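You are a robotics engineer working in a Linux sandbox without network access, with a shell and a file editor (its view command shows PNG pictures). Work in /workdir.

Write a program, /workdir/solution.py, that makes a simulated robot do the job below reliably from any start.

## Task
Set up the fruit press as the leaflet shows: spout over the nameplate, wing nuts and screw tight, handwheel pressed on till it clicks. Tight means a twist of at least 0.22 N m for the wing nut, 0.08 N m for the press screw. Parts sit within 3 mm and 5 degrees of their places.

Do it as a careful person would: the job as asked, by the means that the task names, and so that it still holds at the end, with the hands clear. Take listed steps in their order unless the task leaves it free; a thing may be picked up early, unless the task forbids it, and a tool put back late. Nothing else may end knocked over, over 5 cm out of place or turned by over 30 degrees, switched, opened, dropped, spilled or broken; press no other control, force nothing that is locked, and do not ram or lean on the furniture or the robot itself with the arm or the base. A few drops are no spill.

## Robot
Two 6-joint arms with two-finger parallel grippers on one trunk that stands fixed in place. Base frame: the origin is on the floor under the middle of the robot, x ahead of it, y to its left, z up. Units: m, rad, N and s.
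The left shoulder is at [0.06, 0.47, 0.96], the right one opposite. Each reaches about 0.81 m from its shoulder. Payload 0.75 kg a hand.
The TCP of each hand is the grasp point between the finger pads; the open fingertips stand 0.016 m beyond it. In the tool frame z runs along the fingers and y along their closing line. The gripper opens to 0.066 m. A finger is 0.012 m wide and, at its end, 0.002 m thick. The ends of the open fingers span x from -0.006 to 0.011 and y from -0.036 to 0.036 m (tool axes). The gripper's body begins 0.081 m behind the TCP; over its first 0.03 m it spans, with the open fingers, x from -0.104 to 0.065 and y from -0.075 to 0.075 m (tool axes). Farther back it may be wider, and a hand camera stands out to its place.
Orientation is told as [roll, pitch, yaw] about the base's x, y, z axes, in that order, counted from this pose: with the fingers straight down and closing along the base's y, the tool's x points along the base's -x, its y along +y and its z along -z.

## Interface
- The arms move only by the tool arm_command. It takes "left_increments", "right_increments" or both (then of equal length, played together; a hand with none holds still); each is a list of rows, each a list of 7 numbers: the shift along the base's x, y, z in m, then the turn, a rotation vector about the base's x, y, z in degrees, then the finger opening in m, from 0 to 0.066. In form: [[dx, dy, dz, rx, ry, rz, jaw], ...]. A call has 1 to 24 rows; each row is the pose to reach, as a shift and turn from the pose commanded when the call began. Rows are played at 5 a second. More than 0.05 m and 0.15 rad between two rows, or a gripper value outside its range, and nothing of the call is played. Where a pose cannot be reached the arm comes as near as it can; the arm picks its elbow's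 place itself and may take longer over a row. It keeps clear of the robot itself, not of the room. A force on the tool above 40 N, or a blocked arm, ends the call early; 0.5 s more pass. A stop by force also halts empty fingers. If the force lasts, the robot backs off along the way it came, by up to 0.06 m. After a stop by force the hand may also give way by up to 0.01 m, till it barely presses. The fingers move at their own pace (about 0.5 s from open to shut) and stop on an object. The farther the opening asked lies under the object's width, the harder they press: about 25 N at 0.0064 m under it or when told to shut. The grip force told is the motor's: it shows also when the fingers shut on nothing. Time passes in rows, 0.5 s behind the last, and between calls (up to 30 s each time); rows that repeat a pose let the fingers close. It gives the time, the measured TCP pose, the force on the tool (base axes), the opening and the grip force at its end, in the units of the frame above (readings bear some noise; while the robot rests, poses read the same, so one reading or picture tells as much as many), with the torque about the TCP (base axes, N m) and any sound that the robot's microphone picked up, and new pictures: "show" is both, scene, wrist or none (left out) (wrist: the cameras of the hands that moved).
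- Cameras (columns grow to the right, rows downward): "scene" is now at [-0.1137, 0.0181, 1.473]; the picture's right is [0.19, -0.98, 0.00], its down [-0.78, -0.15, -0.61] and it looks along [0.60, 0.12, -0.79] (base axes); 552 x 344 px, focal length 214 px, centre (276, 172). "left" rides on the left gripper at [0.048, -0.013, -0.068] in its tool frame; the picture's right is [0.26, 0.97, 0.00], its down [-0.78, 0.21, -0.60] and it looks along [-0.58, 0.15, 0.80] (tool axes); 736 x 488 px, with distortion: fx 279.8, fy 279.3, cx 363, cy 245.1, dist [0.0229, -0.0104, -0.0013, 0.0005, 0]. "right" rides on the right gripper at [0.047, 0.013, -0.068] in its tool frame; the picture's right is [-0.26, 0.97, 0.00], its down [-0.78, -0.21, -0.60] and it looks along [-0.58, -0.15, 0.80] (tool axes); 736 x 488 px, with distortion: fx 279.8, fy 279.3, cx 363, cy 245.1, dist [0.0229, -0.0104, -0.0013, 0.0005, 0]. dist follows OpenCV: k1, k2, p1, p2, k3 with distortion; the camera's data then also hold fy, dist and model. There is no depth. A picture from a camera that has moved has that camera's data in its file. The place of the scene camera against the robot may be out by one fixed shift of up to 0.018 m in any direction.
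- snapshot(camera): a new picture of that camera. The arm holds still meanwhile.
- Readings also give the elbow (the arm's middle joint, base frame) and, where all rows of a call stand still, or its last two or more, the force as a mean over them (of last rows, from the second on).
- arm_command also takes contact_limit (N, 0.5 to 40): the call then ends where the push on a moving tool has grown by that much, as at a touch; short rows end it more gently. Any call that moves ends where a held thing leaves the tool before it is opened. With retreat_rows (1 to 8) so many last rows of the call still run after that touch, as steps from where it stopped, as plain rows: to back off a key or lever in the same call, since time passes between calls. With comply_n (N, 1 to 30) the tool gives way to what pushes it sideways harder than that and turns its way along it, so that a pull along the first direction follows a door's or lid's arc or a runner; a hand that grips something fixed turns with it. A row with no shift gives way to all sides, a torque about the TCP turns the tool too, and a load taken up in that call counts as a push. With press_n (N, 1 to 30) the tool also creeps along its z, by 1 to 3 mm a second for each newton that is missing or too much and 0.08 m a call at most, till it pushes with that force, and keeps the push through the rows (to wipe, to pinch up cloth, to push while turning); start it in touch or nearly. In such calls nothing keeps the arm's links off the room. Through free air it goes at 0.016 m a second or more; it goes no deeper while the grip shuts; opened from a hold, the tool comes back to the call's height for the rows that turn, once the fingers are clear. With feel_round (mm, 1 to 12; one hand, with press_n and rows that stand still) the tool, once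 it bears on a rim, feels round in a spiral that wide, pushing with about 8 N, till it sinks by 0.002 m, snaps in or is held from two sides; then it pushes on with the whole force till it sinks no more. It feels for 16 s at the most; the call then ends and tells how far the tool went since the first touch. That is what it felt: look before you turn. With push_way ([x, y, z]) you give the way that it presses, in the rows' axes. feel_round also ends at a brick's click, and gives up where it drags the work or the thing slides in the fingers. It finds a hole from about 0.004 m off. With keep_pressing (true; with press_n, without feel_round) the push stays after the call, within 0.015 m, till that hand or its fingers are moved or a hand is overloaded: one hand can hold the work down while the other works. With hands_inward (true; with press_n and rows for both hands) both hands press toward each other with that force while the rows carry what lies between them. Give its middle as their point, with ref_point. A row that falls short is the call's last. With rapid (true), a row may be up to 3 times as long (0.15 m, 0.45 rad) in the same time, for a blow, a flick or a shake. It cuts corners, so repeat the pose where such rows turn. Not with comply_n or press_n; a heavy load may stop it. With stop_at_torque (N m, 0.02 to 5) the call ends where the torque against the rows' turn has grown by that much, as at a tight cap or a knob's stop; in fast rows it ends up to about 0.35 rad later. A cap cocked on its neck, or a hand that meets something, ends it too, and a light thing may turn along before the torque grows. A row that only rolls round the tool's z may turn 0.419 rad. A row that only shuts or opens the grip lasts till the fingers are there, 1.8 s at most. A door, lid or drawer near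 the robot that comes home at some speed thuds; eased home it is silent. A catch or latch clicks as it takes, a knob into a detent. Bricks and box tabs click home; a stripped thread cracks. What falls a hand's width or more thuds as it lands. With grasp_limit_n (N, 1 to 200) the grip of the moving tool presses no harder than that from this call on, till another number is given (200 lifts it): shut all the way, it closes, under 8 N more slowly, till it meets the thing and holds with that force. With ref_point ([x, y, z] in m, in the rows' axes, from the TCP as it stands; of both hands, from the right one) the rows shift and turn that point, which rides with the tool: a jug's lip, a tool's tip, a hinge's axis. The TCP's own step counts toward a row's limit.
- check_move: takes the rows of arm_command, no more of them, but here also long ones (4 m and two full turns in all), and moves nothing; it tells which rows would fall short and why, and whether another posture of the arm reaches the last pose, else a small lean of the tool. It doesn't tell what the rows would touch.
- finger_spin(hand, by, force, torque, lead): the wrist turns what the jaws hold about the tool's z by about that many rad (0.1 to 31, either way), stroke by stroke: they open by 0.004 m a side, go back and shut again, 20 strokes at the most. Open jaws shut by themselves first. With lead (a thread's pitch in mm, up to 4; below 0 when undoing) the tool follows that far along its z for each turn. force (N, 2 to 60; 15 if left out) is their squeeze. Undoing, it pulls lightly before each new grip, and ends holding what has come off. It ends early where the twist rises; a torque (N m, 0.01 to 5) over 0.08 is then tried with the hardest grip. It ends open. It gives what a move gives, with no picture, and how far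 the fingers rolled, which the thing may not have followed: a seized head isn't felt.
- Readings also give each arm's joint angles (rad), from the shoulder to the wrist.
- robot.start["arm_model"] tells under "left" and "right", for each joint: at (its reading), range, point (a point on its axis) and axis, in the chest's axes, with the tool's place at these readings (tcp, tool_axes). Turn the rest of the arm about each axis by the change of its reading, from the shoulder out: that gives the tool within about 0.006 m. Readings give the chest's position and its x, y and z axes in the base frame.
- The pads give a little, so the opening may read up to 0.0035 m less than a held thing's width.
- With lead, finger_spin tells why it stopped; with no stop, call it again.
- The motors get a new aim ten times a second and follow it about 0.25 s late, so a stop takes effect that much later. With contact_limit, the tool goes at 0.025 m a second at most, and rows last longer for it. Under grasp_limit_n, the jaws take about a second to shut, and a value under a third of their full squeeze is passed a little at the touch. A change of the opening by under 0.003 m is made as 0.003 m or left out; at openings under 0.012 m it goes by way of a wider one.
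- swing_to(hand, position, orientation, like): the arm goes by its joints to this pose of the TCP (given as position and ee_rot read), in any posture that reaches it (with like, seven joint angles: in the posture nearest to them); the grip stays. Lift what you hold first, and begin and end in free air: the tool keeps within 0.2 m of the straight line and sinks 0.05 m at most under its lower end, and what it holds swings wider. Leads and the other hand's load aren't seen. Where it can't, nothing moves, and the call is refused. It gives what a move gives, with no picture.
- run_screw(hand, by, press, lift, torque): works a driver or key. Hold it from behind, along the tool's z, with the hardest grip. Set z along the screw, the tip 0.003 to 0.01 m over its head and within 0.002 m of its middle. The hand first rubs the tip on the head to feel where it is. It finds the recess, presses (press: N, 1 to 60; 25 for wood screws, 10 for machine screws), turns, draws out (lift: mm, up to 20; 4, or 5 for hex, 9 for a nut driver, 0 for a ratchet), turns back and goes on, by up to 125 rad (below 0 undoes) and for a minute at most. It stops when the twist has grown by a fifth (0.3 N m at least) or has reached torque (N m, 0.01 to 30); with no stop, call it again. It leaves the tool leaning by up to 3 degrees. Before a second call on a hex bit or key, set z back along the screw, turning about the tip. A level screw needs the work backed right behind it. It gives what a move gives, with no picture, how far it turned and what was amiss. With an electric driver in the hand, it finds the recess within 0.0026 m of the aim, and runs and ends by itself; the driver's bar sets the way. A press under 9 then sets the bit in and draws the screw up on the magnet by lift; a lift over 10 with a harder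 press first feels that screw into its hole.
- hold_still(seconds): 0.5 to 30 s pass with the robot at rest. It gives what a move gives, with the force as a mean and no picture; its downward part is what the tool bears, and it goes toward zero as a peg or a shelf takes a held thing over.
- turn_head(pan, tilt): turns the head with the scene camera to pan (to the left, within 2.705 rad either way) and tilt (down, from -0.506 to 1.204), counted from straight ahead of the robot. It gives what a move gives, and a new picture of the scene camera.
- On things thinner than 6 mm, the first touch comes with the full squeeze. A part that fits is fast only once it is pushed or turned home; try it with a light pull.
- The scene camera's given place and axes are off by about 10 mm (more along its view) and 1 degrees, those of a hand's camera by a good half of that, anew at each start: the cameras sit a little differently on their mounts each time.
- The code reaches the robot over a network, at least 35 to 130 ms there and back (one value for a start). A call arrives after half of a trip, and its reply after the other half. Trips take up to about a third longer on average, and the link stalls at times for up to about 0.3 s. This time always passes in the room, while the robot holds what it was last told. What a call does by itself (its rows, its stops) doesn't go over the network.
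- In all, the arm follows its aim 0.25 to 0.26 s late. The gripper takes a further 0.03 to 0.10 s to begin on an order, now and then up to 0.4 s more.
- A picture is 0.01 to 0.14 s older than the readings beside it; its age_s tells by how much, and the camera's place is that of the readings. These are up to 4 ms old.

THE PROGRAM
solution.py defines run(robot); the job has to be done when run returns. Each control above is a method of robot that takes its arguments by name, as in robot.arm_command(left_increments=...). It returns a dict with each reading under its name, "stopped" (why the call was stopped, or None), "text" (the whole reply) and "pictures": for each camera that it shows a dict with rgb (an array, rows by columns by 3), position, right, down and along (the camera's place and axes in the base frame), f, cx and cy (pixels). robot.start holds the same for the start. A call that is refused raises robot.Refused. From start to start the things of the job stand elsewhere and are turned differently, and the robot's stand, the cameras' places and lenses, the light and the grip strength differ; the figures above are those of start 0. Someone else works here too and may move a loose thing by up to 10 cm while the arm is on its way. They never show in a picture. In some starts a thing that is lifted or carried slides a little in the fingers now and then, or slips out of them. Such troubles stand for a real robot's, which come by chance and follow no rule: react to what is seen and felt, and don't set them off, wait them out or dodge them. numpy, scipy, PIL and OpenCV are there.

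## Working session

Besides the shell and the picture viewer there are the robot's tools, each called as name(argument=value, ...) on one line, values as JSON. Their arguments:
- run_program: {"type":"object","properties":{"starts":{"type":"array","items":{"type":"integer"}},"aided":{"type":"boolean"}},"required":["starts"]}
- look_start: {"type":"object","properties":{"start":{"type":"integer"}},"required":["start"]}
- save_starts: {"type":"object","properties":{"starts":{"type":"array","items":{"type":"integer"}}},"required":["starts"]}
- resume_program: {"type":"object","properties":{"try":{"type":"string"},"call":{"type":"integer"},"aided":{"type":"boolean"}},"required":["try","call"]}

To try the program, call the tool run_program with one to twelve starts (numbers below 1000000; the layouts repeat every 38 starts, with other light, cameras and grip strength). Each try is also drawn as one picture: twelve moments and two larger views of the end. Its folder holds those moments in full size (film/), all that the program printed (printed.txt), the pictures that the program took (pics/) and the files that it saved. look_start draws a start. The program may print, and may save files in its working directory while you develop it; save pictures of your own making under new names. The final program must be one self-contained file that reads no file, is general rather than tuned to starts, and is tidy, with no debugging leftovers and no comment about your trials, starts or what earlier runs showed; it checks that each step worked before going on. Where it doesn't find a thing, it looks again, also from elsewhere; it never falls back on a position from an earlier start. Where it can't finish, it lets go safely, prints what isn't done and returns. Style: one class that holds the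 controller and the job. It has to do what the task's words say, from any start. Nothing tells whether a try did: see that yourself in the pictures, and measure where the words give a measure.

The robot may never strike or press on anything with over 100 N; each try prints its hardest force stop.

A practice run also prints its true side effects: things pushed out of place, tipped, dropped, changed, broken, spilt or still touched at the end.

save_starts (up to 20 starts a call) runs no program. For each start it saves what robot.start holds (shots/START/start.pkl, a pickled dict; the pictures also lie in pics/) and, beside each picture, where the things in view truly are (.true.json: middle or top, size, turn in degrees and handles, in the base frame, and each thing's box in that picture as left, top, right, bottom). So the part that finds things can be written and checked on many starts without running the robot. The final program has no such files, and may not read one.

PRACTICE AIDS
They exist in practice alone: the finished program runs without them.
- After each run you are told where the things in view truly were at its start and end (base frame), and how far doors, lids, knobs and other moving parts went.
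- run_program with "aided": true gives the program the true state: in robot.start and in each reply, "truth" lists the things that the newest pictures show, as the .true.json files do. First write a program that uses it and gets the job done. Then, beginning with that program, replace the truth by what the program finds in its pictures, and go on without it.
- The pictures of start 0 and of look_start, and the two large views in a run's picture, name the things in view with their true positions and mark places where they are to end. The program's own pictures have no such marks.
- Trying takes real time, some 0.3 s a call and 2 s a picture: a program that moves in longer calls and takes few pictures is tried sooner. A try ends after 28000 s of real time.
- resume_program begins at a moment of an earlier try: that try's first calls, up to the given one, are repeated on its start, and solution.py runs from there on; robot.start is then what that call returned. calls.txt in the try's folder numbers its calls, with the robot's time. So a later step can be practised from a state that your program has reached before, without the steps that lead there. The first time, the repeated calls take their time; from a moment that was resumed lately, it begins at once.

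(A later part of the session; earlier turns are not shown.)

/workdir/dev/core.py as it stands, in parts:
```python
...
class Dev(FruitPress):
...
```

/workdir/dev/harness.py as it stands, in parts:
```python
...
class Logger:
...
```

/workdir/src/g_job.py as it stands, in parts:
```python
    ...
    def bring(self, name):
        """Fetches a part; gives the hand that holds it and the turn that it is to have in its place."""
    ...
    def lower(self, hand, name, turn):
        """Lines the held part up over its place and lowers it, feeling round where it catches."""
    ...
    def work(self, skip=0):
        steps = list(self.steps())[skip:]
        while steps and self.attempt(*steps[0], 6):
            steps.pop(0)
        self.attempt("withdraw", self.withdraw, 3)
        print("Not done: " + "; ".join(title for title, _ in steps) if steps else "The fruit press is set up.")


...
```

```bash
cd /workdir; cat src/e_find.py src/f_skill.py
```

```text
    # ------------------------------------------------------------ finding things

    def tinted(self, hand, view, name):
        """Spots over the table where the picture has the tint of a part, the likeliest first."""
        spec, back = PARTS[name], inverse(self.tool(hand) @ self.seat(hand))
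        spots = np.dstack([*SEARCH_GRID, np.full(SEARCH_GRID[0].shape, TABLE + 0.6 * min(spec.height, 0.05))])
        seen = apply(back, spots)
        pixels, shown = project(view, seen), in_sight(view, seen) & (np.linalg.norm(seen, axis=2) < 0.55)
        colours = sample(cv2.GaussianBlur(view.rgb.astype(np.float32), (0, 0), 1.2), pixels)
        table = colours[shown & (colours.mean(2) > 0.7 * view.rgb.mean())]
        if len(table) < 100:
            return []
        r, g, b = np.moveaxis(colours / np.median(table, 0), 2, 0)
        total = r + g + b + 0.1
        tints = np.dstack([np.log(total / 3), (r - g) / total, (g - b) / total])
        like = shown * np.exp(-0.5 * (((tints - spec.tint) / (0.4, 0.025 + 0.15 * spec.tint[1], 0.03)) ** 2).sum(2))
        if name == "screw":
            busy = cv2.GaussianBlur(np.linalg.norm(view.grain, axis=2), (0, 0), 5)
            like *= 2 * sample(busy - np.linalg.norm(cv2.GaussianBlur(view.grain, (0, 0), 5), axis=2), pixels)
        like = cv2.GaussianBlur(like, (0, 0), 0.45 * np.sqrt(spec.area) / SEARCH_STEP)
        peaks = (like == cv2.dilate(like, np.ones((7, 7)))) & (like > 0.04)
        spots = spots[peaks][np.argsort(-like[peaks])]
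        for shape, pose in self.screens(hand, name):
            local = inverse(pose) @ back
            spots = spots[~hidden(shape, apply(local, spots), inverse(pose)[:3, 3], 0.004 * (name != "base") - 0.001)]
        return spots

    def guesses(self, hand, view, name, spots):
        """Poses on the table, near these spots, in which a part matches the picture; the best first."""
        spec, camera, found = PARTS[name], self.tool(hand) @ self.seat(hand), []
        fingers, blurred = self.screens(hand, name)[:1], Record(**vars(view))
        blurred.grain = cv2.GaussianBlur(view.grain, (0, 0), 0.6 + 10 * spec.radius)
        for spot in spots:
            slide = int((0.012 + 0.35 * spec.radius) * view.focal[0] / np.linalg.norm(spot - camera[:3, 3]))
            tried = [best_shift(blurred, spec.shape, inverse(camera) @ at(*spot[:2], TABLE, yaw) @ spec.rest, slide, fingers)
                     for yaw in np.arange(0, max(spec.period, 0.01), min(0.012 / spec.radius, 0.3))]
            for pose, match in sorted(tried, key=lambda option: -option[1])[:2]:
                flat = camera @ pose @ inverse(spec.rest)
                ray = flat[:3, 3] - camera[:3, 3]
                found.append((match, at(*camera[:3, 3] + ray * (TABLE - camera[2, 3]) / ray[2], yaw_of(flat)) @ spec.rest))
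        return [pose for match, pose in sorted(found, key=lambda option: -option[0])]

    def lay_flat(self, name, pose, doubt):
        """Takes a part to lie on the table, about in this pose."""
        rest = PARTS[name].rest
        pose = pose @ inverse(rest)
        doubts = [doubt, doubt, 0.0004, 0.003, 0.003, 15 * doubt]
        self.note(name, at(*pose[:2, 3], TABLE, yaw_of(pose)) @ rest, doubts, rest)

    def search(self, hand, view, name, centre=UP, radius=np.inf):
        """Looks for a part that lies anywhere on the table, or within a radius.  A doubtful find is kept as a hint."""
        spec, best = PARTS[name], Record(quality=0.0)
        spots = [spot for spot in self.tinted(hand, view, name) if np.hypot(*(spot - centre)[:2]) < radius]
        before = dict(self.where), self.spread.copy()
        for pose in self.guesses(hand, view, name, spots[:2 if spec.radius > 0.06 else 6])[:5]:
            self.lay_flat(name, pose, 0.005)
            fit = self.match(hand, view, name)
            fit.start, fit.quality = pose, (fit.score + fit.likeness) * min(1, fit.share / (0.45 if name == "base" else 0.8))
            best = max(best, fit, key=lambda option: option.quality)
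        self.where, self.spread = before
        self.log('search', hand, name, round(best.quality, 2), best.start[:2, 3].round(3) if best.quality else '')
        if best.quality >= spec.sure:
            self.lay_flat(name, best.start, 0.005)
            self.learn(self.expect(hand, name), best)
            self.lost.pop(name, None)
        elif best.quality > 0.6 * spec.sure:
            self.hints.append(Record(name=name, quality=best.quality, spot=best.start[:3, 3]))
        return best.quality >= spec.sure

    def missing(self):
        carried = [load.name for load in self.held.values() if load]
        return [name for name in PARTS if name not in self.where and name not in carried]

    def scan(self, hand):
        """Takes a picture, checks the known parts in it and looks for the others."""
        view = self.picture(hand)
        for name in [name for name in PARTS if name in self.where]:
            self.sight(hand, view, name, 0.68)
        for name in self.missing():
            self.search(hand, view, name)
        return view

    def look_at(self, hand, spot, reach, turn, lean, spin=0.0):
        """Goes where the camera shows a spot from about this side; tells whether it could."""
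        for more in (0.0, 0.2, 0.4, 0.6):
            pose = self.viewpoint(hand, spot, reach, self.bearing(hand, spot) + turn, lean + more, spin)
            if leeway(self.angles_for(hand, pose)) > 0 and self.headroom(pose, OPEN) > 0.03:
                if self.clearance(pose, OPEN, self.obstacles()) > 0.025:
                    self.stand_by(hand)
                    self.jaw[hand] = OPEN
                    self.travel(hand, pose)
                    return True
        return False

    def look_for(self, name, spot, reach):
        """Looks at a spot from several sides, till the part is found."""
        spot = np.array([*spot[:2], TABLE + 0.01])
        for turn, lean in ((0.0, 0.15), (0.8, 0.35), (-0.8, 0.35)):
            if name not in self.where and self.look_at(self.nearest(spot), spot, reach, turn, lean):
                self.scan(self.nearest(spot))

    def overview(self, whole):
        """Passes over the table with both hands; unless the whole is asked for, only while something is missing."""
        for hand, side in zip(HANDS, (1, -1)):
            for x, y, lean in OVERVIEW:
                if whole or self.missing():
                    self.stand_by(hand)
                    self.jaw[hand] = OPEN
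                    self.travel(hand, pointing((x, side * y, 1.05), -0.26 * side, lean))
                    self.scan(hand)

    def follow_hints(self):
        """Takes a closer look at the doubtful finds of the parts that are still missing."""
        for name in self.missing():
            seen = []
            for hint in sorted((hint for hint in self.hints if hint.name == name), key=lambda hint: -hint.quality):
                among = hint.spot[0] < min([0.3] + [pose[0, 3] for pose in self.where.values()]) + 0.44
                if among and len(seen) < 3 and all(np.linalg.norm(hint.spot - spot) > 0.05 for spot in seen):
                    seen.append(hint.spot)
                    self.look_for(name, hint.spot, 0.24 + PARTS[name].radius)
        self.hints = []

    def lose(self, name, spot):
        self.where.pop(name, None)
        self.lost[name] = np.array(spot)

    def find_missing(self):
        """Finds what has been moved or dropped: first near where it was, then anywhere."""
        for name, spot in list(self.lost.items()):
            self.look_for(name, spot, 0.3)
        self.follow_hints()
        self.overview(False)
        self.follow_hints()
        need(not self.missing(), "not found: " + ", ".join(self.missing()))

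    def survey(self):
        """Finds all parts, and with them calibrates both arms."""
        for hand in HANDS:
            self.swing(hand, PARKED[hand])
        self.overview(True)
        self.follow_hints()
        self.find_missing()
        rims = np.vstack([apply(pose, PARTS[name].footprint)[:, :2] for name, pose in self.where.items()])
        low, high = rims.min(0) - 0.03, rims.max(0) + 0.03
        self.table = np.maximum(low, (PLATFORM[0] + 0.01, -1)), np.minimum(high, (low[0] + 0.43, 1))

    def nameplate_vote(self, hand, view, fit):
        """Above zero if the base's side in view bears out that the nameplate is toward the base's -y, else below."""
        side = np.sign(inverse(fit.pose)[1, 3])
        x, z = np.meshgrid(np.arange(-0.11, 0.111, 0.001), np.arange(0.008, 0.021, 0.001))
        face = np.dstack([x, np.full(x.shape, side * 0.0794), z])
        pixels, line_up = project(view, apply(fit.pose, face)), apply(fit.pose, face[6])
        shown = in_sight(view, line_up)
        for shape, pose in self.screens(hand, "base"):
            shown &= ~hidden(shape, apply(inverse(pose), line_up), inverse(pose)[:3, 3], 0.002)
        middle, ends = shown & (np.abs(x[0]) < 0.035), shown & (np.abs(x[0]) > 0.055)
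        tall = np.linalg.norm(pixels[0, 110] - pixels[-1, 110])
        if abs(inverse(fit.pose)[1, 3]) < 0.09 or middle.sum() < 50 or ends.sum() < 20 or tall < 2:
            return 0.0
        tone = sample(view.tones, pixels)[..., 0].mean(0)
        return side * np.clip((tone[middle].mean() / np.median(tone[ends]) - 0.89) / 0.08, -1, 1)

    def face_base(self):
        """Studies the base with both cameras, and turns its frame so that the nameplate is toward its -y."""
        votes = 0.0
        for hand in HANDS:
            spot, good = apply(self.where["base"], [0, 0, 0.06]), 0
            across = wrap(yaw_of(self.where["base"]) + PI / 2 - self.bearing(hand, spot), PI)
            for reach, turn, lean, spin in ((0.3, across, 0.5, 0), (0.25, 0, 0.15, 0), (0.27, -0.9 * np.sign(across), 0.5, 0),
                                            (0.26, 0, 0.3, 1.5), (0.3, across / 2, 0.7, 0), (0.26, 0, 0.3, -1.5)):
                if (good < 3 or abs(votes) < 1.5) and self.look_at(hand, spot, reach, turn, lean, spin):
                    view = self.picture(hand)
                    fit = self.sight(hand, view, "base", 0.68)
                    good += fit.good
                    votes += self.nameplate_vote(hand, view, fit) if fit.good else 0.0
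                    self.log('votes', votes)
            need(good >= 2, "the base is not seen well")
        need(abs(votes) > 0.7, "the nameplate is not found")
        if votes < 0:
            slot, half = self.slots["base"], np.diag([-1.0, -1, 1, -1, -1, 1])
            self.where["base"] = self.where["base"] @ rot_z(PI)
            self.spread[slot, :] = half @ self.spread[slot, :]
            self.spread[:, slot] = self.spread[:, slot] @ half

    # ------------------------------------------------------------ taking and setting down

    def alike(self, name, pose, period=None):
        """The poses in which a part looks the same; with a period of 0, all that come of turning it where it lies."""
        period = PARTS[name].period if period is None else period
        return [moved(pose, np.r_[0, 0, 0, 0, 0, turn]) for turn in np.arange(0, 2 * PI - 0.01, period or PI / 12)]

    def strain(self, hand, pose, rise):
        """How awkward a tool pose is, together with the rise from it; infinite beyond reach."""
        low = self.angles_for(hand, pose)
        joints = leeway(low)
        if joints >= 0:
            joints = min(joints, leeway(self.angles_for(hand, raised(pose, rise))))
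        if joints < 0:
            return np.inf
        return PI - tilt_of(pose) + 0.1 * abs(low[5]) + 0.1 * abs(low[3]) + 6 * max(0.2 - joints, 0)

    def holds(self, name, poses, rise, points, among, taking=False):
        """For each hand and grasp, the best of these poses of the part, with what it costs."""
        found = {}
        for hand, index in among:
            way, best = PARTS[name].grasps[index], Record(cost=np.inf)
            grip, jaw = (way.pose, way.opening) if taking else (way.hold, way.release)
            if self.headroom(poses[0] @ grip, jaw, False) < -0.0015:
                continue
            for strain, k in sorted((self.strain(hand, pose @ grip, rise), k) for k, pose in enumerate(poses)):
                if strain >= best.cost:
                    break
                room = min(self.clearance(raised(poses[k] @ grip, height), jaw, points) for height in (0, 0.015, 0.035))
                cost = strain + max(0.007 - room, 0) / 0.005 + way.drawback
                if room > 0.001 and cost < best.cost and self.headroom(poses[k] @ grip, jaw) > -0.0015:
                    best = found[hand, index] = Record(cost=cost, pose=poses[k])
        return found

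    def carry_between(self, name, sources, targets):
        """The cheapest carry with a hand and grasp that suit both ends."""
        carries = [Record(hand=hand, way=PARTS[name].grasps[index], source=sources[hand, index].pose, goal=target.pose,
                          cost=sources[hand, index].cost + target.cost)
                   for (hand, index), target in targets.items() if (hand, index) in sources]
        return min(carries, key=lambda carry: carry.cost, default=Record(cost=np.inf))

    def free_poses(self, name, keep_off):
        """Ways to lay a part on the table, within where things stood at first, and the room it has at each."""
        spec, (low, high) = PARTS[name], self.table
        taken = np.ones(tuple(((high - low) / CELL + 2).astype(int))[::-1], np.uint8)
        for other, pose in [item for item in self.where.items() if item[0] != name] + [("base", pose) for pose in keep_off]:
            cv2.fillConvexPoly(taken, ((apply(pose, PARTS[other].footprint)[:, :2] - low) / CELL).round().astype(np.int32), 0)
        rooms = cv2.distanceTransform(taken, cv2.DIST_L2, 5).T * CELL
        spots, found = np.mgrid[low[0]:high[0]:0.015, low[1]:high[1]:0.015].reshape(2, -1).T, []
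        for yaw in np.arange(0, max(spec.period, 0.1) - 0.01, PI / 8):
            rims = spots[:, None] + apply(rot_z(yaw) @ spec.rest, np.vstack([spec.footprint, np.zeros(3)]))[:, :2]
            inside = ((rims > low) & (rims < high)).all((1, 2)) & ((spots > low + 0.05) & (spots < high - (0, 0.05))).all(1)
            room = rooms[tuple(((rims[inside] - low) / CELL).round().astype(int).T)].min(0)
            found.append(np.c_[spots[inside], np.full(len(room), yaw), room][room > 0.015])
        return np.vstack(found)

    def plan_carry(self, name, goals, rise, keep_off=()):
        """The next carry that takes a part toward one of the goals: straight there, or by way of a spot on the table.
        Without goals it goes to a spot that is clear of the base at the poses to keep off."""
        spec, points = PARTS[name], self.obstacles(name)
        every = list(itertools.product(HANDS, range(len(spec.grasps))))
        firm = [key for key in every if spec.grasps[key[1]].drawback < 1]
        sources = self.holds(name, self.alike(name, self.where[name]), 0.03, points, every, True)
        targets = self.holds(name, goals, rise, points, firm) if goals else {}
        best = self.carry_between(name, sources, targets)
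        best.last = True
        if best.cost < 2.5 or not sources or (goals and not targets):
            return best

        def cheapest(found):
            return {key: found[key].cost for hand in HANDS
                    for key in sorted((key for key in found if key[0] == hand), key=lambda key: found[key].cost)[:5]}

        first = cheapest(sources)
        second = cheapest(targets) or {key: 0.0 for key in firm if spec.grasps[key[1]].lean < 0.01}
        free = self.free_poses(name, keep_off)
        worry = 25 * np.maximum(0.05 - free[:, 3], 0) + 15 * np.maximum(PLATFORM[0] + 0.09 - free[:, 0], 0)
        for costs in (first, second):
            spans = {hand: np.linalg.norm(free[:, :2] - SHOULDER[hand][:2], axis=1) for hand in HANDS}
            worry += np.min([cost + 10 * np.maximum(np.abs(spans[hand] - 0.43) - 0.11, 0) for (hand, _), cost in costs.items()], 0)
        for _ in range(min(40, len(free))):
            x, y, yaw, _ = free[worry.argmin()]
            worry += 0.7 * (np.hypot(free[:, 0] - x, free[:, 1] - y) < 0.06) * (1 + 9 * (free[:, 2] == yaw))
            alike = self.alike(name, at(x, y, TABLE, yaw) @ spec.rest)
            carry = self.carry_between(name, sources, self.holds(name, alike, 0.03, points, first))
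            if carry.cost + 1 < best.cost:
                around = np.vstack([points] + [apply(pose, PARTS["base"].shape.cloud) for pose in keep_off[-1:]])
                onward = self.holds(name, alike, 0.03, around, second, True)
                carry.cost += 1 + self.carry_between(name, onward, targets or onward).cost
                carry.last = False
                best = min(best, carry, key=lambda option: option.cost)
        return best

    def inspect(self, hand, name, least=0.55):
        return self.sight(hand, self.picture(hand), name, least)

    def standoff(self, hand, pose, rise):
        """A pose this much higher than the given one, drawn back toward the shoulder if need be."""
        back = unit((SHOULDER[hand] - pose[:3, 3]) * [1, 1, 0])
        options = [at(*(back * k * 0.01 + UP * rise)) @ pose for k in range(8)]
        return next((option for option in options if leeway(self.angles_for(hand, option)) > 0), options[-1])

    def descend(self, hand, goal, stride=0.015):
        """Lowers the tool to the goal, or till it bears on something; gives how much higher it stopped."""
        for _ in range(20):
            miss = offset(self.tool(hand), goal)
            if -miss[2] < 0.0008:
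                break
            down = np.clip(-0.8 * miss[2], 0.0015, stride)
            self.nudge(hand, np.r_[miss[:2], -down, miss[3:]], FINE * [1, 1, 0.3, 1, 1, 1])
            held_up = offset(self.tool(hand), goal)[2] - miss[2] < 0.7 * down
            if self.force(hand)[2] > (6 if held_up else 12):
                break
        return -offset(self.tool(hand), goal)[2]

    def rise(self, hand, height):
        """Lifts the tool, straight up at first."""
        goal = self.standoff(hand, self.tool(hand), height)
        if height > 0.035:
            self.nudge(hand, np.r_[0, 0, 0.025, 0, 0, 0])
        self.nudge(hand, offset(self.tool(hand), goal))

    def check_hold(self, hand, view):
        """Fits the held part, to see how it sits in the fingers."""
        load = self.held[hand]
        prior = inverse(self.seat(hand)) @ load.pose
        shape, screens, rough = PARTS[load.name].shape, self.screens(hand, load.name), PARTS[load.name].rough
        information = np.diag(np.array([0.002, 0.002, 0.002, 0.04, 0.04, 0.04]) ** -2.0)
        reaches = np.minimum(np.array([10, 7, 5, 3, 2, 2]) * rough, 12)
        fit = max((fit_edges(view, shape, start, prior, information, screens, reaches)
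                   for start in (prior, best_shift(view, shape, prior, 30, screens)[0])), key=lambda option: option.score)
        if fit.score > 0.5:
            load.pose = self.seat(hand) @ fit.pose
        return fit

    def check_neighbours(self, hand, view, name):
        """Finds anew the loose things near a part that do not show where they were."""
        for other in [other for other in self.where if other not in self.fitted + ["base", name]]:
            spot = self.where[other][:3, 3]
            if np.linalg.norm(spot - self.where[name][:3, 3]) < 0.25:
                fit = self.match(hand, view, other)
                if fit.share > 0.7 and fit.score < 0.4:
                    self.search(hand, view, other, spot, 0.14)

    def take(self, carry, name):
        """Picks a part up, or finds that it is gone."""
        hand, way, spec = carry.hand, carry.way, PARTS[name]
        grip = inverse(self.where[name]) @ carry.source @ way.pose
        self.stand_by(hand)
        self.jaw[hand] = OPEN
        self.travel(hand, self.standoff(hand, self.where[name] @ grip, 0.06))
        view = self.picture(hand)
        if not self.sight(hand, view, name, 0.45).good:
            if not self.search(hand, view, name, self.where[name][:3, 3], 0.14):
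                self.lose(name, self.where[name][:3, 3])
            return False
        self.check_neighbours(hand, view, name)
        if self.clearance(self.where[name] @ grip, way.opening, self.obstacles(name)) < -0.002:
            return False
        self.jaw[hand] = way.opening
        top = apply(self.where[name], spec.shape.corners)[:, 2].max()
        above = top + 0.008 - apply(self.where[name] @ grip, [0.004, 0, 0.017])[2]
        self.nudge(hand, offset(self.tool(hand), raised(self.where[name] @ grip, above + 0.008)))
        fit = self.inspect(hand, name, 0.45)
        if fit.count > 40 and fit.score < 0.25:
            self.lose(name, self.where[name][:3, 3])
            return False
        goal = self.where[name] @ grip
        self.settle(hand, raised(goal, above), FAIR, 3)
        need(self.descend(hand, goal) < 0.004, f"the fingers do not get round the {name}")
        self.settle(hand, goal, FAIR, 2)
        self.set_jaw(hand, 0.0)
        miss = (inverse(self.tool(hand)) @ goal)[:3, 3] * [1, 0, 1]
        self.held[hand] = Record(name=name, pose=at(*miss) @ inverse(way.hold), release=way.release, source=carry.source)
        seated = self.where.pop(name)[2, 3] > TABLE + 0.025
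        need(self.width(hand) > EMPTY, f"the {name} is not between the fingers")
        self.rise(hand, max(0.035, seated * (spec.entry + 0.01)))
        under = PLATFORM[0] + 0.01 - apply(self.tool(hand) @ self.held[hand].pose, spec.shape.corners)[:, 0].min()
        if under > 0:
            self.nudge(hand, np.r_[under, 0, 0, 0, 0, 0])
        return True

    def let_go(self, hand):
        load, self.held[hand] = self.held[hand], None
        self.note(load.name, self.tool(hand) @ load.pose, [0.002, 0.002, 0.002, 0.03, 0.03, 0.03])
        self.set_jaw(hand, load.release)

    def set_down(self, hand, pose):
        """Lays the held part down, feeling for the touch."""
        load = self.held[hand]
        self.check_hold(hand, self.picture(hand))
        self.travel(hand, self.standoff(hand, pose @ inverse(load.pose), 0.04))
        self.check_hold(hand, self.picture(hand))
        self.descend(hand, raised(pose @ inverse(load.pose), 0.012))
        self.descend(hand, raised(pose @ inverse(load.pose), -0.012), 0.004)
        self.let_go(hand)
        if pose[2, 3] < TABLE + 0.025:
            self.lay_flat(load.name, self.where[load.name], 0.004)
        self.rise(hand, 0.06)
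        self.inspect(hand, load.name)

    def fetch(self, name, goals, rise, keep_off=()):
        """Gets a part into the hand that can bring it to one of the goals, and gives that carry.  Without goals it
        lays the part aside."""
        for _ in range(6):
            self.find_missing()
            carry = self.plan_carry(name, goals, rise, keep_off)
            need(carry.cost < np.inf, f"there is no way to carry the {name}")
            if self.take(carry, name):
                if not carry.last:
                    self.set_down(carry.hand, carry.goal)
                if carry.last or not goals:
                    return carry
        need(False, f"the {name} could not be fetched")
```

```bash
cd /workdir; cat src/f_tow.py src/g_job.py
```

```text
    # ------------------------------------------------------------ drawing the base within reach

    def span(self, point, hands=HANDS):
        return min(np.hypot(*(point - SHOULDER[hand])[:2]) for hand in hands)

    def nearest(self, point):
        return min(HANDS, key=lambda hand: self.span(point, [hand]))

    def out_of_reach(self, base):
        """By how much the worst of the studs and the middle is too far for an upright hand."""
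        return max(self.span(apply(base, [side, 0, 0])) for side in (-0.1, 0.0, 0.1)) - UPRIGHT_REACH

    def overhang(self, base):
        """By how much the base stands too far to the front."""
        front = base[0, 3] - np.abs(base[0, :2]) @ (0.129, 0.079)
        return max(PLATFORM[0] + 0.015 - front, self.table[0][0] + 0.065 - base[0, 3])

    def next_pull(self, base, goal):
        """The post that has the farther way to go, and the next stretch of that way."""
        ways = {side: apply(goal, [side, 0, 0]) - apply(base, [side, 0, 0]) for side in (-0.1, 0.1)}
        side = max(ways, key=lambda key: (self.span(apply(base, [key, 0, 0])) < 0.73, np.linalg.norm(ways[key])))
        return side, ways[side] * [1, 1, 0] * min(1, 0.07 / (np.linalg.norm(ways[side]) + 1e-9))

    def towed(self, base, side, way):
        """The poses that the base passes as one post is drawn along a way."""
        poses, count = [base], int(np.linalg.norm(way) / 0.02) + 1
        for _ in range(count):
            turn = side * (poses[-1][:3, 1] @ way) / count / (0.12**2 + side**2)
            poses.append(at(*way / count) @ poses[-1] @ at(side, yaw=turn) @ at(-side))
        return poses[1:]

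    def tow_way(self, goal):
        """The poses that the base passes on its way to a goal."""
        poses = [self.where["base"]]
        while len(poses) < 80 and np.linalg.norm(self.next_pull(poses[-1], goal)[1]) > 0.008:
            poses += self.towed(poses[-1], *self.next_pull(poses[-1], goal))
        return poses

    def in_way(self, poses):
        """The things that the base would come near in passing these poses."""
        backs, names = np.array([inverse(pose)[:2] for pose in poses]), []
        for name in [name for name in self.where if name != "base"]:
            rim = backs[..., :3] @ apply(self.where[name], PARTS[name].footprint).T + backs[..., 3:]
            gaps = np.linalg.norm(np.maximum(np.abs(rim) - [[0.129], [0.079]], 0), axis=1).min(1)
            if gaps.min() < min(0.015, gaps[0] - 0.003):
                names.append(name)
        return names

    def boxed_in(self, goal):
        """The things that could hardly be taken any more with the base at the goal."""
        base, names = apply(goal, PARTS["base"].shape.cloud), []
        for name in ORDER:
            if np.linalg.norm(offset(goal, self.where[name])[:2]) < 0.22:
                poses, every = self.alike(name, self.where[name]), list(itertools.product(HANDS, range(len(PARTS[name].grasps))))
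                before, after = (min([np.inf] + [hold.cost for hold in self.holds(name, poses, 0.03, points, every, True).values()])
                                 for points in (self.obstacles(name), np.vstack([self.obstacles(name, "base"), base])))
                if after > max(before + 1, 2.5):
                    names.append(name)
        return names

    def plan_tow(self):
        """The place for the base that takes the least work."""
        base, best, options = self.where["base"], Record(cost=np.inf), []
        for x, y, yaw in itertools.product(np.arange(0.28, 0.56, 0.015), np.arange(-0.2, 0.26, 0.015), np.arange(-10, 11) * PI / 18):
            goal = at(x, y, TABLE, yaw_of(base) + yaw)
            if self.overhang(goal) < 0 and self.out_of_reach(goal) < -0.01:
                ways = [np.linalg.norm(apply(goal, [side, 0, 0]) - apply(base, [side, 0, 0])) for side in (-0.1, 0.1)]
                lopsided = max(self.span(goal[:3, 3], [hand]) - span for hand, span in zip(HANDS, (0.62, 0.58)))
                options.append((0.5 * sum(ways) + 6 * max(lopsided, 0) + 0.1 * goal[0, 0] ** 2, goal))
        for cost, goal in sorted(options, key=lambda option: option[0]):
            if cost > best.cost:
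                break
            poses = self.tow_way(goal)
            if np.linalg.norm(offset(poses[-1], goal)[:2]) < 0.01 and max(map(self.overhang, poses)) < 0.012:
                cost += sum({"holder": np.inf, "pan": 0.3}.get(name, 0.15) for name in self.in_way(poses))
                best = min(best, Record(cost=cost, goal=goal), key=lambda option: option.cost)
        need(best.cost < np.inf, "there is no place within reach for the base")
        return best.goal

    def plan_pull(self, side, way):
        """The hand and the tool pose that hold a post best over a stretch."""
        base, options = self.where["base"], []
        cloud = PARTS["base"].shape.cloud
        cloud = cloud[(np.hypot(cloud[:, 0] - side, cloud[:, 1]) > 0.01) | (cloud[:, 2] > 0.13)]
        loose, end = self.obstacles("base"), self.towed(base, side, way)[-1]
        for hand, height, turn, lean in itertools.product(HANDS, (0.075, 0.1), np.arange(-3, 4) * 0.35, (0.85, 1.0, 1.15, 1.3)):
            spot = apply(base, [side, 0, height])
            pose = pointing(spot, self.bearing(hand, spot) + turn, lean) @ at(-0.002, 0, 0.01)
            stations = (pose @ at(z=-0.06), pose, at(*way) @ pose)
            cost = max(self.strain(hand, station, 0.0) for station in stations) + 0.3 * abs(turn) + 10 * height
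            options.append((cost, hand, stations))
        for cost, hand, stations in sorted(options, key=lambda option: option[0]):
            if cost < np.inf and all(
                    min(self.clearance(station, 0.05, np.vstack([loose, apply(place, cloud)])), self.headroom(station, 0.05)) > 0.008
                    for station, place in zip(stations, (base, base, end))):
                return hand, inverse(base) @ stations[1]
        return None, None

    def drag(self, hand, way):
        """Draws what the hand holds along the table, leading the soft arm a little more with each move."""
        goal = at(*way) @ self.tool(hand)
        for _ in range(14):
            miss, now = offset(self.tool(hand), goal), self.measured(hand)
            left = miss[:3] @ unit(way)
            if left < 0.006 or self.width(hand) < 0.01 or np.linalg.norm(self.force(hand)) > 32:
                break
            miss[:3] -= unit(way) * max(left - 0.02, 0)
            lead = backward(hand, moved(now, miss)) - backward(hand, now)
            self.push(hand, offset(self.aim[hand], forward(hand, backward(hand, self.aim[hand]) + lead)))
        self.push(hand, offset(self.aim[hand], self.resting(hand, backward(hand, self.measured(hand)))))

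    def pull(self, side, way):
        """Takes the base by a post, draws that along a way, and sees where the base has got to."""
        hand, grip = self.plan_pull(side, way)
        need(hand, "there is no way to hold a post of the base")
        self.stand_by(hand)
        self.jaw[hand] = 0.05
        self.travel(hand, self.where["base"] @ grip @ at(z=-0.06))
        view = self.picture(hand)
        need(self.sight(hand, view, "base").good, "the base is not where it was")
        self.check_neighbours(hand, view, "base")
        self.settle(hand, self.where["base"] @ grip @ at(z=-0.04), 2 * FAIR, 1)
        self.settle(hand, self.where["base"] @ grip, 2 * FAIR, 2)
        self.set_jaw(hand, 0.0)
        start = self.tool(hand)
        self.drag(hand, way)
        drawn = offset(start, self.tool(hand))[:3] * [1, 1, 0]
        self.log('PULLED', hand, side, way, drawn, self.width(hand))
        poses = self.towed(self.where["base"], side, drawn)[::-1] + [self.where["base"]]
        self.set_jaw(hand, 0.05)
        self.nudge(hand, offset(self.tool(hand), self.tool(hand) @ at(z=-0.06)))
        need(self.sight_among(hand, self.picture(hand), "base", poses, [0.008, 0.01, 0.0005, 0.002, 0.002, 0.08]),
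             "the base is not where it should have got to")

    def tow(self):
        """Clears the way and draws the empty base to where upright hands reach all of it."""
        self.find_missing()
        if self.out_of_reach(self.where["base"]) < 0 and self.overhang(self.where["base"]) < 0.01:
            return
        goal = self.plan_tow()
        self.log('TOW', mm(offset(self.where['base'], goal)))
        for name in self.boxed_in(goal):
            self.fetch(name, [], 0, self.tow_way(goal))
        for _ in range(25):
            self.find_missing()
            side, way = self.next_pull(self.where["base"], goal)
            if self.out_of_reach(self.where["base"]) < 0 and np.linalg.norm(way) < 0.025:
                return
            poses = self.tow_way(goal)
            for name in self.in_way(poses)[:1]:
                need(name != "holder", "the holder stands in the base's way")
                self.fetch(name, [], 0, poses)
                break
            else:
                self.pull(side, way)
        need(False, "the base does not get within reach")

    # ------------------------------------------------------------ the steps of the job

    def place_of(self, name):
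        """Where a part belongs on the press."""
        place = self.where["base"] @ at(self.studs.get(name, 0.0), 0, PARTS[name].seat)
        if name in MATES:
            mate, height, share = MATES[name]
            place[:2, 3] += share * (apply(self.where[mate], [0, 0, height]) - place[:3, 3])[:2]
        return place

    def look_round(self, hand, names):
        """Takes a picture, to see how the load is held and where these parts are; tells which of them showed."""
        view = self.picture(hand)
        if self.held[hand]:
            need(self.check_hold(hand, view).score > 0.4, f"the {self.held[hand].name} is not held as it should be")
        return [self.sight(hand, view, name).good for name in names]

    def guides(self, name):
        """The parts that show the way to a part's place."""
        mates = [MATES[name][0]] if name in MATES else []
        return ["base"] + [other for other in ("pan", "beam") if other in self.fitted + mates and other not in mates][-1:] + mates

    def press(self, hand, force, rows, **options):
        """Pushes straight down with a force."""
        self.call("arm_command", **{hand + "_increments": [[0.0] * 6 + [float(self.jaw[hand])]] * rows},
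                  press_n=force, push_way=[0.0, 0.0, -1.0], **options)
        self.lose_aim(hand)

    def bring(self, name):
        """Fetches a part; gives the hand that holds it and the turn that it is to have in its place."""
        spec, taken = PARTS[name], [self.studs[other] for other in self.fitted if other in self.studs]
        studs = [stud for stud in STUDS if stud not in taken] if name.startswith("nut") else [0.0]
        period = 0 if name in THREADS else spec.period
        goals = [pose for stud in studs for pose in self.alike(name, self.where["base"] @ at(stud, 0, spec.seat + spec.proud), period)]
        carry = self.fetch(name, goals, spec.entry - spec.proud + 0.012)
        goal = inverse(self.where["base"]) @ carry.goal
        if name.startswith("nut"):
            self.studs[name] = min(studs, key=lambda stud: abs(stud - goal[0, 3]))
        return carry.hand, rot_z(yaw_of(goal) - (wrap(yaw_of(goal), period) if period else 0))

    def lower(self, hand, name, turn):
        """Lines the held part up over its place and lowers it, feeling round where it catches."""
        def goal(height):
            return raised(self.place_of(name) @ turn @ inverse(self.held[hand].pose), height)

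        spec, seen = PARTS[name], False
        self.look_round(hand, [])
        self.travel(hand, self.standoff(hand, goal(0), spec.entry + 0.03))
        for height in (0.014, 0.004):
            seen |= any(self.look_round(hand, self.guides(name)))
            self.descend(hand, goal(spec.entry + height))
        need(seen, "the press is not where it was")
        self.settle(hand, goal(spec.entry + 0.004))
        for _ in range(3):
            self.descend(hand, goal(max(spec.proud, spec.entry - 0.012)), 0.005)
            if self.force(hand)[2] < 6 and self.descend(hand, goal(spec.proud + 0.004), 0.01) < 0.003:
                self.descend(hand, goal(-0.002), 0.005)
            self.look_round(hand, [])
            if offset(goal(spec.proud), self.tool(hand))[2] < 0.0035:
                return
            self.press(hand, 8, 2, feel_round=4)
        need(False, f"the {name} does not go into its place")

    def seated(self, hand, name, proud):
        """Looks whether a part sits in its place, at most so proud."""
        for turn in (0.0, 0.7, -0.7):
            if self.look_round(hand, self.guides(name) + [name])[-1]:
                miss = between(self.place_of(name), self.where[name])
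                tilt, yaw = tilt_of(self.where[name]), wrap(miss[5], PARTS[name].period) if name in ("pan", "beam") else 0.0
                self.log('SEATED', name, mm(miss), np.degrees(tilt))
                return np.hypot(*miss[:2]) < 0.0027 and miss[2] < proud + 0.0027 and max(tilt, abs(yaw)) < 0.075
            self.look_at(hand, self.where[name][:3, 3], 0.2, turn, 0.3)
        self.lose(name, self.where[name][:3, 3])
        return False

    def put_on(self, name):
        """Puts a part in its place, and checks it there."""
        hand, turn = self.bring(name)
        self.lower(hand, name, turn)
        self.let_go(hand)
        self.rise(hand, 0.06)
        need(self.seated(hand, name, PARTS[name].proud * (name != "bag")), f"the {name} does not sit in its place")
        self.fitted.append(name)

    def twist(self, hand):
        """The torque that resists a clockwise roll of the downward tool."""
        return self.reading[hand + "_ft_torque"][2]

    def upright_grip(self, hand, name, wrist):
        """The tool straight above a nut or the screw and flat on its sides, with the wrist near this angle."""
        thread = THREADS[name]
        spot = apply(self.where[name], [0, 0, thread.height])
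        tips = max(spot[2], self.where["beam"][2, 3] + thread.floor)
        pose = pointing((*spot[:2], tips + 0.017), yaw_of(self.where[name]) + thread.turn)
        return pose @ rot_z(round((wrist - self.angles_for(hand, pose)[5]) / thread.flats) * thread.flats)

    def stroke(self, hand, torque, pace):
        """Rolls the wrist on to the end of its range, by small steps once it meets resistance, or till the torque is there."""
        for _ in range(40):
            left = HIGHEST[5] - 0.35 - self.joints(hand)[5]
            resisting = self.twist(hand) > 0.12
            if self.twist(hand) >= torque or left < (-0.3 if resisting else 0.1):
                return
            if resisting or not self.roll(hand, left, pace, stop_at_torque=0.15):
                self.play(hand, [self.aim[hand] @ rot_z(0.02 if resisting else 0.04)] * 3)
                self.log('more', self.twist(hand), self.joints(hand)[5], backward(hand, self.aim[hand])[5])

    def sight_turned(self, hand, name, turned):
        """Looks at a nut or the screw after a stroke, which it may have followed only in part."""
        thread, view = THREADS[name], self.picture(hand)
        self.sight(hand, view, "beam")
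        pose = self.where[name] @ at(z=-thread.pitch * turned / (2 * PI), yaw=-turned)
        poses = [pose @ rot_z(slip) for slip in np.arange(0, thread.flats, 0.26)]
        need(self.sight_among(hand, view, name, poses, [0.001] * 3 + [0.02, 0.02, 0.12]), f"the {name} is not on its thread")
        return between(self.place_of(name), self.where[name])[2]

    def tighten(self, name):
        """Turns a nut or the screw down, stroke by stroke, till it is in its seat and takes the torque."""
        hand, thread, turned = self.nearest(self.where[name][:3, 3]), THREADS[name], 0.0
        first = LOWEST[5] + 0.1 + thread.flats / 2
        self.stand_by(hand)
        self.jaw[hand] = 0.054
        self.travel(hand, self.standoff(hand, self.upright_grip(hand, name, first), 0.045))
        self.look_round(hand, ["base"])
        proud = self.sight_turned(hand, name, 0.0)
        self.settle(hand, raised(self.upright_grip(hand, name, self.joints(hand)[5]), 0.025), FAIR, 2)
        self.descend(hand, self.upright_grip(hand, name, self.joints(hand)[5]))
        for _ in range(30):
            grip = self.upright_grip(hand, name, self.joints(hand)[5])
            if not self.settle(hand, grip, LOOSE, 3):
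                need(self.settle(hand, grip, 2 * LOOSE, 3), f"the hand does not come to rest at the {name}")
            self.set_jaw(hand, 0.0)
            need(self.width(hand) > EMPTY, f"the {name} is not between the fingers")
            start = self.joints(hand)[5]
            self.stroke(hand, thread.torque, 0.14 if proud > 0.003 else 0.07)
            tight, turned = self.twist(hand) >= thread.torque, self.joints(hand)[5] - start
            self.log('STROKE', round(turned, 2), self.twist(hand), round(proud * 1e3, 1), self.force(hand), self.width(hand))
            self.roll(hand, 0.0, 0.1)
            self.set_jaw(hand, 0.054)
            if not tight:
                self.roll(hand, -((self.joints(hand)[5] - LOWEST[5] - 0.1) // thread.flats) * thread.flats, 0.4)
            proud = self.sight_turned(hand, name, turned)
            if tight:
                self.rise(hand, 0.06)
                need(self.seated(hand, name, 0.0), f"the {name} binds short of its seat")
                return
        need(False, f"the {name} does not get tight")

    def click_home(self):
        """Presses on the handwheel's hub with the shut fingertips, harder and harder, till it clicks."""
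        def goal(height):
            hub = apply(self.where["wheel"], [0, 0, 0.0184 + height])
            return pointing(hub, self.bearing(hand, hub)) @ at(-0.004, 0, -0.017)

        hand = self.nearest(self.where["wheel"][:3, 3])
        if not self.clicked:
            self.stand_by(hand)
            self.travel(hand, self.standoff(hand, goal(0), 0.04))
            need(self.look_round(hand, ["base", "beam", "wheel"])[-1], "the handwheel is not where it was")
            self.set_jaw(hand, 0.0)
            self.settle(hand, goal(0.008), FAIR, 4)
            self.descend(hand, goal(-0.003), 0.004)
            for force in (12, 20, 26, 30):
                if not self.clicked:
                    self.press(hand, force, 10)
            for _ in range(8):
                if not self.clicked and self.force(hand)[2] < 35:
                    self.nudge(hand, np.r_[0, 0, -0.005, 0, 0, 0], learn=1.0)
            self.rise(hand, 0.05)
            self.set_jaw(hand, OPEN)
        need(self.clicked, "the handwheel does not click")
        need(self.seated(hand, "wheel", 0.0), "the handwheel does not sit in its place")

    # ------------------------------------------------------------ the whole job

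    def free_hand(self, hand):
        """After a mishap: takes the strain off a hand, and lays its load back or notes it as lost."""
        load = self.held[hand]
        self.push(hand, offset(self.aim[hand], self.resting(hand, backward(hand, self.measured(hand)))))
        if load and self.width(hand) < EMPTY:
            self.held[hand], load = None, self.lose(load.name, (self.tool(hand) @ load.pose)[:3, 3])
        if not load:
            self.set_jaw(hand, min(self.width(hand) + 0.02, OPEN))
        if self.tool(hand)[2, 3] < 1.0:
            self.rise(hand, max(0.05, PARTS[load.name].entry + 0.01) if load else 0.05)
        if load:
            self.set_down(hand, load.source)

    def find_press(self):
        """Looks whether the base has been shifted, and moves what stands on it along."""
        before = self.where["base"]
        hand, doubt = self.nearest(before[:3, 3]), [0.006, 0.006, 0.0004, 0.002, 0.002, 0.05]
        for turn in (0.0, 0.8, -0.8):
            if self.look_at(hand, apply(before, [0, 0, 0.06]), 0.33, turn, 0.4):
                view = self.picture(hand)
                if self.sight(hand, view, "base", 0.68).good or self.sight_among(hand, view, "base", [before], doubt):
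                    break
                if self.search(hand, view, "base", before[:3, 3], 0.2):
                    self.note("base", min(self.alike("base", self.where["base"]), key=lambda pose: abs(between(before, pose)[5])), doubt)
                    self.sight(hand, view, "base")
                    break
        for name in [name for name in self.fitted if name in self.where]:
            self.note(name, self.where["base"] @ inverse(before) @ self.where[name], [0.001] * 3 + [0.01, 0.01, 0.03])

    def attempt(self, title, action, tries):
        """Tries a step, clearing up after each mishap; tells whether it worked."""
        for count in range(tries):
            try:
                if count:
                    self.clear_up()
                action()
                self.mark(title.split()[-1] + title[0])
                return True
            except (RuntimeError, self.robot.Refused, np.linalg.LinAlgError) as trouble:
                print(f"{title}: {trouble}")
                self.log('TROUBLE', title, trouble)
        return False

    def clear_up(self):
        for hand in HANDS:
            if self.held[hand] or np.linalg.norm(offset(self.measured(hand), PARKED[hand])[:3]) > 0.08:
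                self.free_hand(hand)
        if "base" in self.where:
            self.find_press()

    def withdraw(self):
        """Ends with empty hands, clear of everything."""
        for hand in HANDS:
            if self.held[hand]:
                self.free_hand(hand)
            self.park(hand)

    def steps(self):
        yield "find the parts", self.survey
        yield "draw the base within reach", self.tow
        yield "find the nameplate", self.face_base
        for name in ORDER:
            yield f"put on the {name}", functools.partial(self.put_on, name)
            if name in THREADS:
                yield f"tighten the {name}", functools.partial(self.tighten, name)
        yield "press the handwheel home", self.click_home

    def work(self, skip=0):
        steps = list(self.steps())[skip:]
        while steps and self.attempt(*steps[0], 6):
            steps.pop(0)
        self.attempt("withdraw", self.withdraw, 3)
        print("Not done: " + "; ".join(title for title, _ in steps) if steps else "The fruit press is set up.")


def run(robot):
    FruitPress(robot).work()
```

```bash
cd /workdir; cat dev/core.py dev/harness.py; cat solution.py; cat dev/two.sh dev/t6.py
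```

```text
import sys,os;sys.path.insert(0,'/workdir/dev')
from harness import *
import glob
exec(compile(''.join(open(f).read() for f in sorted(glob.glob('/workdir/src/*.py'))),'/workdir/dev/all.py','exec'))
open('/workdir/dev/all.py','w').write(''.join(open(f).read() for f in sorted(glob.glob('/workdir/src/*.py'))))
def pose_of(t):
    T=at(*t['centre'][:2],TABLE,np.radians(t['yaw']))
    if t['name']=='juice pan': T=T@at(0,.015)
    if t['name']=='press screw': T=at(*t['centre'],np.radians(t['yaw']+180))@rot_y(np.radians(79))@at(z=-.032)
    return T
def truth_poses(s):
    from lays import lay
    out={}
    for t in lay(s%38):
        if t['name'] not in NAMES: continue
        n=NAMES[t['name']];n=n if n!='nut' else 'nut2' if 'nut1' in out else 'nut1';T=at(*t['centre'][:2],TABLE,np.radians(t['yaw']))
        if n=='pan': T=T@at(0,.015)
        if n=='screw': T=at(*t['centre'],np.radians(t['yaw']+180))@rot_y(np.radians(79))@at(z=-.032)
        out[n]=T
    return out
def mm(v): return np.round(np.r_[np.asarray(v)[:3]*1e3,np.degrees(np.asarray(v)[3:])],1)
class Dev(FruitPress):
    "keeps overlays of the fits, and checkpoints"
    base_n=0;verbose=True
    def log(s,*a):
        with open('dev.txt','a') as f: print(s.robot.n+s.base_n,*a,file=f)
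    def picture(s,hand):
        v=super().picture(hand);v.n=s.robot.n;v.hand=hand;return v
    def keep(s,hand,view,name,fit):
        px=visible_edges(view,PARTS[name].shape,fit.pose,s.screens(hand,name))[2]
        with open('fits.pkl','ab') as f: pickle.dump((getattr(view,'n',0),hand,name,fit.score,px),f)
    def sight(s,hand,view,name,*a,**k):
        before=offset(s.tool(hand),s.where[name]);f=super().sight(hand,view,name,*a,**k);s.keep(hand,view,name,f)
        f.count and s.log('sight',hand,name,round(f.score,2),f.count,round(f.surprise,1),f.good,mm(offset(s.tool(hand),s.where[name])-before)[:3]);return f
    def check_hold(s,hand,view):
        b=s.held[hand].pose;f=super().check_hold(hand,view);s.keep(hand,view,s.held[hand].name,f)
        s.log('hold',s.held[hand].name,round(f.score,2),f.count,mm(between(b,s.held[hand].pose)),'w',s.width(hand));return f
    def settle(s,hand,goal,*a,**k):
        n=s.robot.n;b=mm(offset(goal,s.tool(hand)));r=super().settle(hand,goal,*a,**k);s.log('settle',r,s.robot.n-n,b,'->',mm(offset(goal,s.tool(hand))));return r
    def descend(s,hand,goal,*a,**k):
        n=s.robot.n;r=super().descend(hand,goal,*a,**k);s.log('descend',s.robot.n-n,mm(offset(goal,s.tool(hand))),s.force(hand));return r
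    def call(s,name,**k):
        r=super().call(name,**k)
        if r.get('stopped') or r.get('heard') or 'out of reach' in r['text']: s.log('STOP',[l[:110] for l in r['text'].split('\n') if not l.startswith(('left_','right_','clock','chest','head','right j','left j'))])
        return r
    def plan_carry(s,name,*a,**k):
        t=time.time();c=super().plan_carry(name,*a,**k)
        if c.cost<np.inf: s.log('PLAN',name,c.hand,'last' if c.last else c.goal[:2,3].round(2),round(c.cost,2),'lean',np.degrees(c.way.lean).round(),'drawback',c.way.drawback,round(time.time()-t,1),'s')
        return c
    def mark(s,tag):
        n=s.robot.n+s.base_n;s.log('MARK',tag);pickle.dump({k:v for k,v in s.__dict__.items() if k!='robot'},open(f'state_{tag}.pkl','wb'))
        open(f'state_{tag}.n','w').write(str(n))
def resume(robot,run,tag,cls=Dev):
    d=glob.glob(f'/workdir/runs/{run}*')[0];s=cls.__new__(cls);s.__dict__.update(pickle.load(open(f'{d}/state_{tag}.pkl','rb')));s.robot=Logger(robot);s.base_n=int(open(f'{d}/state_{tag}.n').read());return s
def fits(run):
    d=glob.glob(f'/workdir/runs/{run}*')[0];out=[]
    with open(d+'/fits.pkl','rb') as f:
        try:
            while 1: out.append(pickle.load(f))
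        except EOFError: pass
    return d,out
def show(run,ns,cols=3,scale=.75,box=None,centre=None):
    d,F=fits(run);ims=[]
    for n in ns:
        for f in glob.glob(f'{d}/im{n:04d}_*.png'):
            fs=[x for x in F if x[0]==n];px=np.vstack([x[4] for x in fs]+[np.zeros((0,2))])
            ims.append(overlay(cv2.imread(f)[:,:,::-1],px,scale,box,f'{n} '+' '.join(f'{x[2]}{x[3]:.2f}' for x in fs),centre))
    mosaic(ims,cols=cols)

def hull_of(P):
    c=np.vstack([apply(p,PARTS[n].footprint)[:,:2] for n,p in P.items()]);return np.maximum(c.min(0)-.03,[PLATFORM[0]+.01,-9]),np.minimum(c.max(0)+.03,[c[:,0].min()+.40,9])
import pickle,cv2,numpy as np,time,traceback
np.set_printoptions(precision=4,suppress=True,linewidth=170)
class Logger:
    "robot proxy: logs all calls for offline replay"
    def __init__(s,robot):
        s._r=robot;s.Refused=robot.Refused;s.start=robot.start;s.log=[];s.truth={};s._f=open('log.pkl','wb');s.n=-1;s._note('start',{},robot.start)
    def _note(s,name,kw,r):
        s.n+=1;r=dict(r);pics=r.get('pictures') or {}
        for c,p in pics.items(): cv2.imwrite(f'im{s.n:04d}_{c}.png',p['rgb'][:,:,::-1])
        r['pictures']={c:{k:v for k,v in p.items() if k!='rgb'} for c,p in pics.items()}
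        pickle.dump((name,kw,r),s._f);s._f.flush()
    def __getattr__(s,name):
        def f(**kw):
            r=getattr(s._r,name)(**kw);s._note(name,kw,r);return r
        return f
def readlog(run):
    import glob
    d=glob.glob(f'/workdir/runs/{run}*')[0];L=[]
    with open(d+'/log.pkl','rb') as f:
        try:
            while 1: L.append(pickle.load(f))
        except EOFError: pass
    return d,L
def withpics(d,L,n):
    r=dict(L[n][2]);r['pictures']={c:{**p,'rgb':cv2.imread(f'{d}/im{n:04d}_{c}.png')[:,:,::-1].copy()} for c,p in r['pictures'].items()};return r
class End(BaseException): pass
class Replay:
    Refused=RuntimeError
    def __init__(s,run,until=10**9): s.d,s.L=readlog(run);s.n=0;s.until=until;s.start=withpics(s.d,s.L,0)
    def __getattr__(s,name):
        def f(**kw):
            s.n+=1
            if s.n>=len(s.L) or s.n>s.until: raise End()
            if s.L[s.n][0]!=name: print('DIVERGED at',s.n,name,s.L[s.n][0]);raise End()
            return withpics(s.d,s.L,s.n)
        return f
NAMES={'press base':'base','juice pan':'pan','slatted basket':'basket','apple pulp bag':'bag','pressing plate':'plate','thrust block':'block','press beam':'beam','wing nut':'nut','press screw':'screw','handwheel':'wheel','screw holder':'holder'}
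def mosaic(ims,out='/workdir/dev/v.png',cols=3):
    H=max(i.shape[0] for i in ims);W=max(i.shape[1] for i in ims)
    ims=[cv2.copyMakeBorder(i,0,H-i.shape[0],0,W-i.shape[1],cv2.BORDER_CONSTANT) for i in ims]
    while len(ims)%cols: ims.append(ims[0]*0)
    cv2.imwrite(out,np.vstack([np.hstack(ims[i:i+cols]) for i in range(0,len(ims),cols)]))
def overlay(rgb,pixels,scale=2,box=None,label='',centre=None):
    im=cv2.resize(rgb[:,:,::-1],None,fx=scale,fy=scale,interpolation=cv2.INTER_CUBIC)
    for u in pixels: cv2.circle(im,tuple(((u+.5)*scale*8-4).astype(int)),7,(0,255,0),-1,cv2.LINE_AA,3)
    if box:
        c=np.array(centre)*scale if centre is not None else (pixels.min(0)+pixels.max(0))/2*scale if len(pixels) else np.array([300,200])
        im=cv2.getRectSubPix(im,box,tuple(map(float,c)))
    im=cv2.rotate(im,cv2.ROTATE_180);cv2.putText(im,str(label),(3,14),0,.5,(0,255,255),1);return im
import sys; sys.path.insert(0,'/workdir/dev')
from exp import *
V=[(.34,.11,1.04,-.26,.1),(.43,.13,1.04,-.26,.2),(.25,.13,1.04,-.26,0),(.26,.40,1.04,-.26,0),(.34,.42,1.04,-.26,.1),(.42,.40,1.04,-.26,.2)]
def run(robot):
    s=Dev(Logger(robot))
    for h in HANDS: s.swing(h,PARKED[h])
    for h,sg in zip(HANDS,(1,-1)):
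        for x,y,z,az,lean in V:
            s.sweep(h,[backward(h,pointing((x,sg*y,z),sg*az,lean))]);s.picture(h)
        if h=='left': s.sweep(h,[backward(h,PARKED[h])])
export OMP_NUM_THREADS=1 OPENBLAS_NUM_THREADS=1; cd /workdir/dev; (python3 $1 0 $2 > /tmp/o1 2>&1 & python3 $1 1 $2 >/tmp/o2 2>&1; wait); cat /tmp/o1 /tmp/o2
import sys; sys.path.insert(0,'/workdir/dev')
from core import *
from exp import draw_plan
for S in (list(range(38)) if len(sys.argv)<3 else eval(sys.argv[2]))[int(sys.argv[1])::2]:
  st=pickle.load(open(f'/workdir/shots/{S}/start.pkl','rb'));s=FruitPress(Record(start=st))
  P=truth_poses(S)
  if S==25: P['nut2']=at(.559,-.082,TABLE,2.2)
  if S==26: P['nut2']=at(.52,.554,TABLE,-2.16)
  s.table=hull_of(P)
  for n,p in P.items(): s.note(n,p,[.001]*6)
  t=time.time();print(S,end=' ');studs=[-.1,.1]
  goal=s.plan_tow();poses=s.tow_way(goal)
  print('tow',mm(offset(s.where['base'],goal))[[0,1,5]].astype(int),end=' ')
  box=s.boxed_in(goal)
  for name in box+[n for n in s.in_way(poses) if n not in box]:
      c=s.plan_carry(name,[],0,poses)
      if c.cost==np.inf: print(name,'STUCK',end=' ');continue
      print(f'{name}{"#"*(name in box)}>{c.cost:.1f}',end=' ');s.where[name]=c.goal
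  for k in range(20):
      if s.out_of_reach(s.where['base'])<0 and np.linalg.norm(s.next_pull(s.where['base'],goal)[1])<.025: break
      side,way=s.next_pull(s.where['base'],goal);h,g=s.plan_pull(side,way);print(h[0] if h else 'X',end='');s.where['base']=s.towed(s.where['base'],side,way)[-1]
  draw_plan(S,P,s,Record(poses=poses));print(' |',end=' ')
  for name in ORDER:
    spec=PARTS[name];o=''
    for k in range(3):
      c=s.plan_carry(name,[q for x in (studs if name[:3]=='nut' else [0]) for q in s.alike(name,s.where['base']@at(x,0,spec.seat+spec.proud),0 if name in THREADS else None)],spec.entry-spec.proud+.012)
      if c.cost==np.inf: o+='FAIL';break
      o+=f'{c.hand[0]}{c.cost:.1f}'+('*' if c.way.drawback>.5 else '')+('' if c.last else '>');s.where[name]=c.goal
      if c.last: break
    if len(o)>4 or o=='FAIL' or c.cost>2.6: print(name,o,end=' ')
    if name[:3]=='nut':
      x=min(studs,key=lambda x:np.linalg.norm(apply(s.where['base'],[x,0,0])-s.where[name][:3,3]));studs.remove(x);s.studs[name]=x
    s.where[name]=s.place_of(name)
  print(flush=True)
```

```bash
cd /workdir; python3 - <<'E'
p='src/g_job.py';s=open(p).read()
s=s.replace("""        hand, turn = self.bring(name)
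        self.lower(hand, name, turn)""","""        hand, turn = self.bring(name)
        self.clicked = False
        self.lower(hand, name, turn)""")
open(p,'w').write(s)
E
cat > solution.py <<'E'
import sys; sys.path.insert(0,'/workdir/dev')
from core import *
def run(robot):
    Dev(Logger(robot)).work()
E
python3 -c "import solution"; python3 -c "print([s%38 for s in (114,117,132,124)])"; free -m
```

```text
[0, 3, 18, 10]
               total        used        free      shared  buff/cache   available
Mem:            3984         374        3563          13         271        3610
Swap:              0           0           0
```

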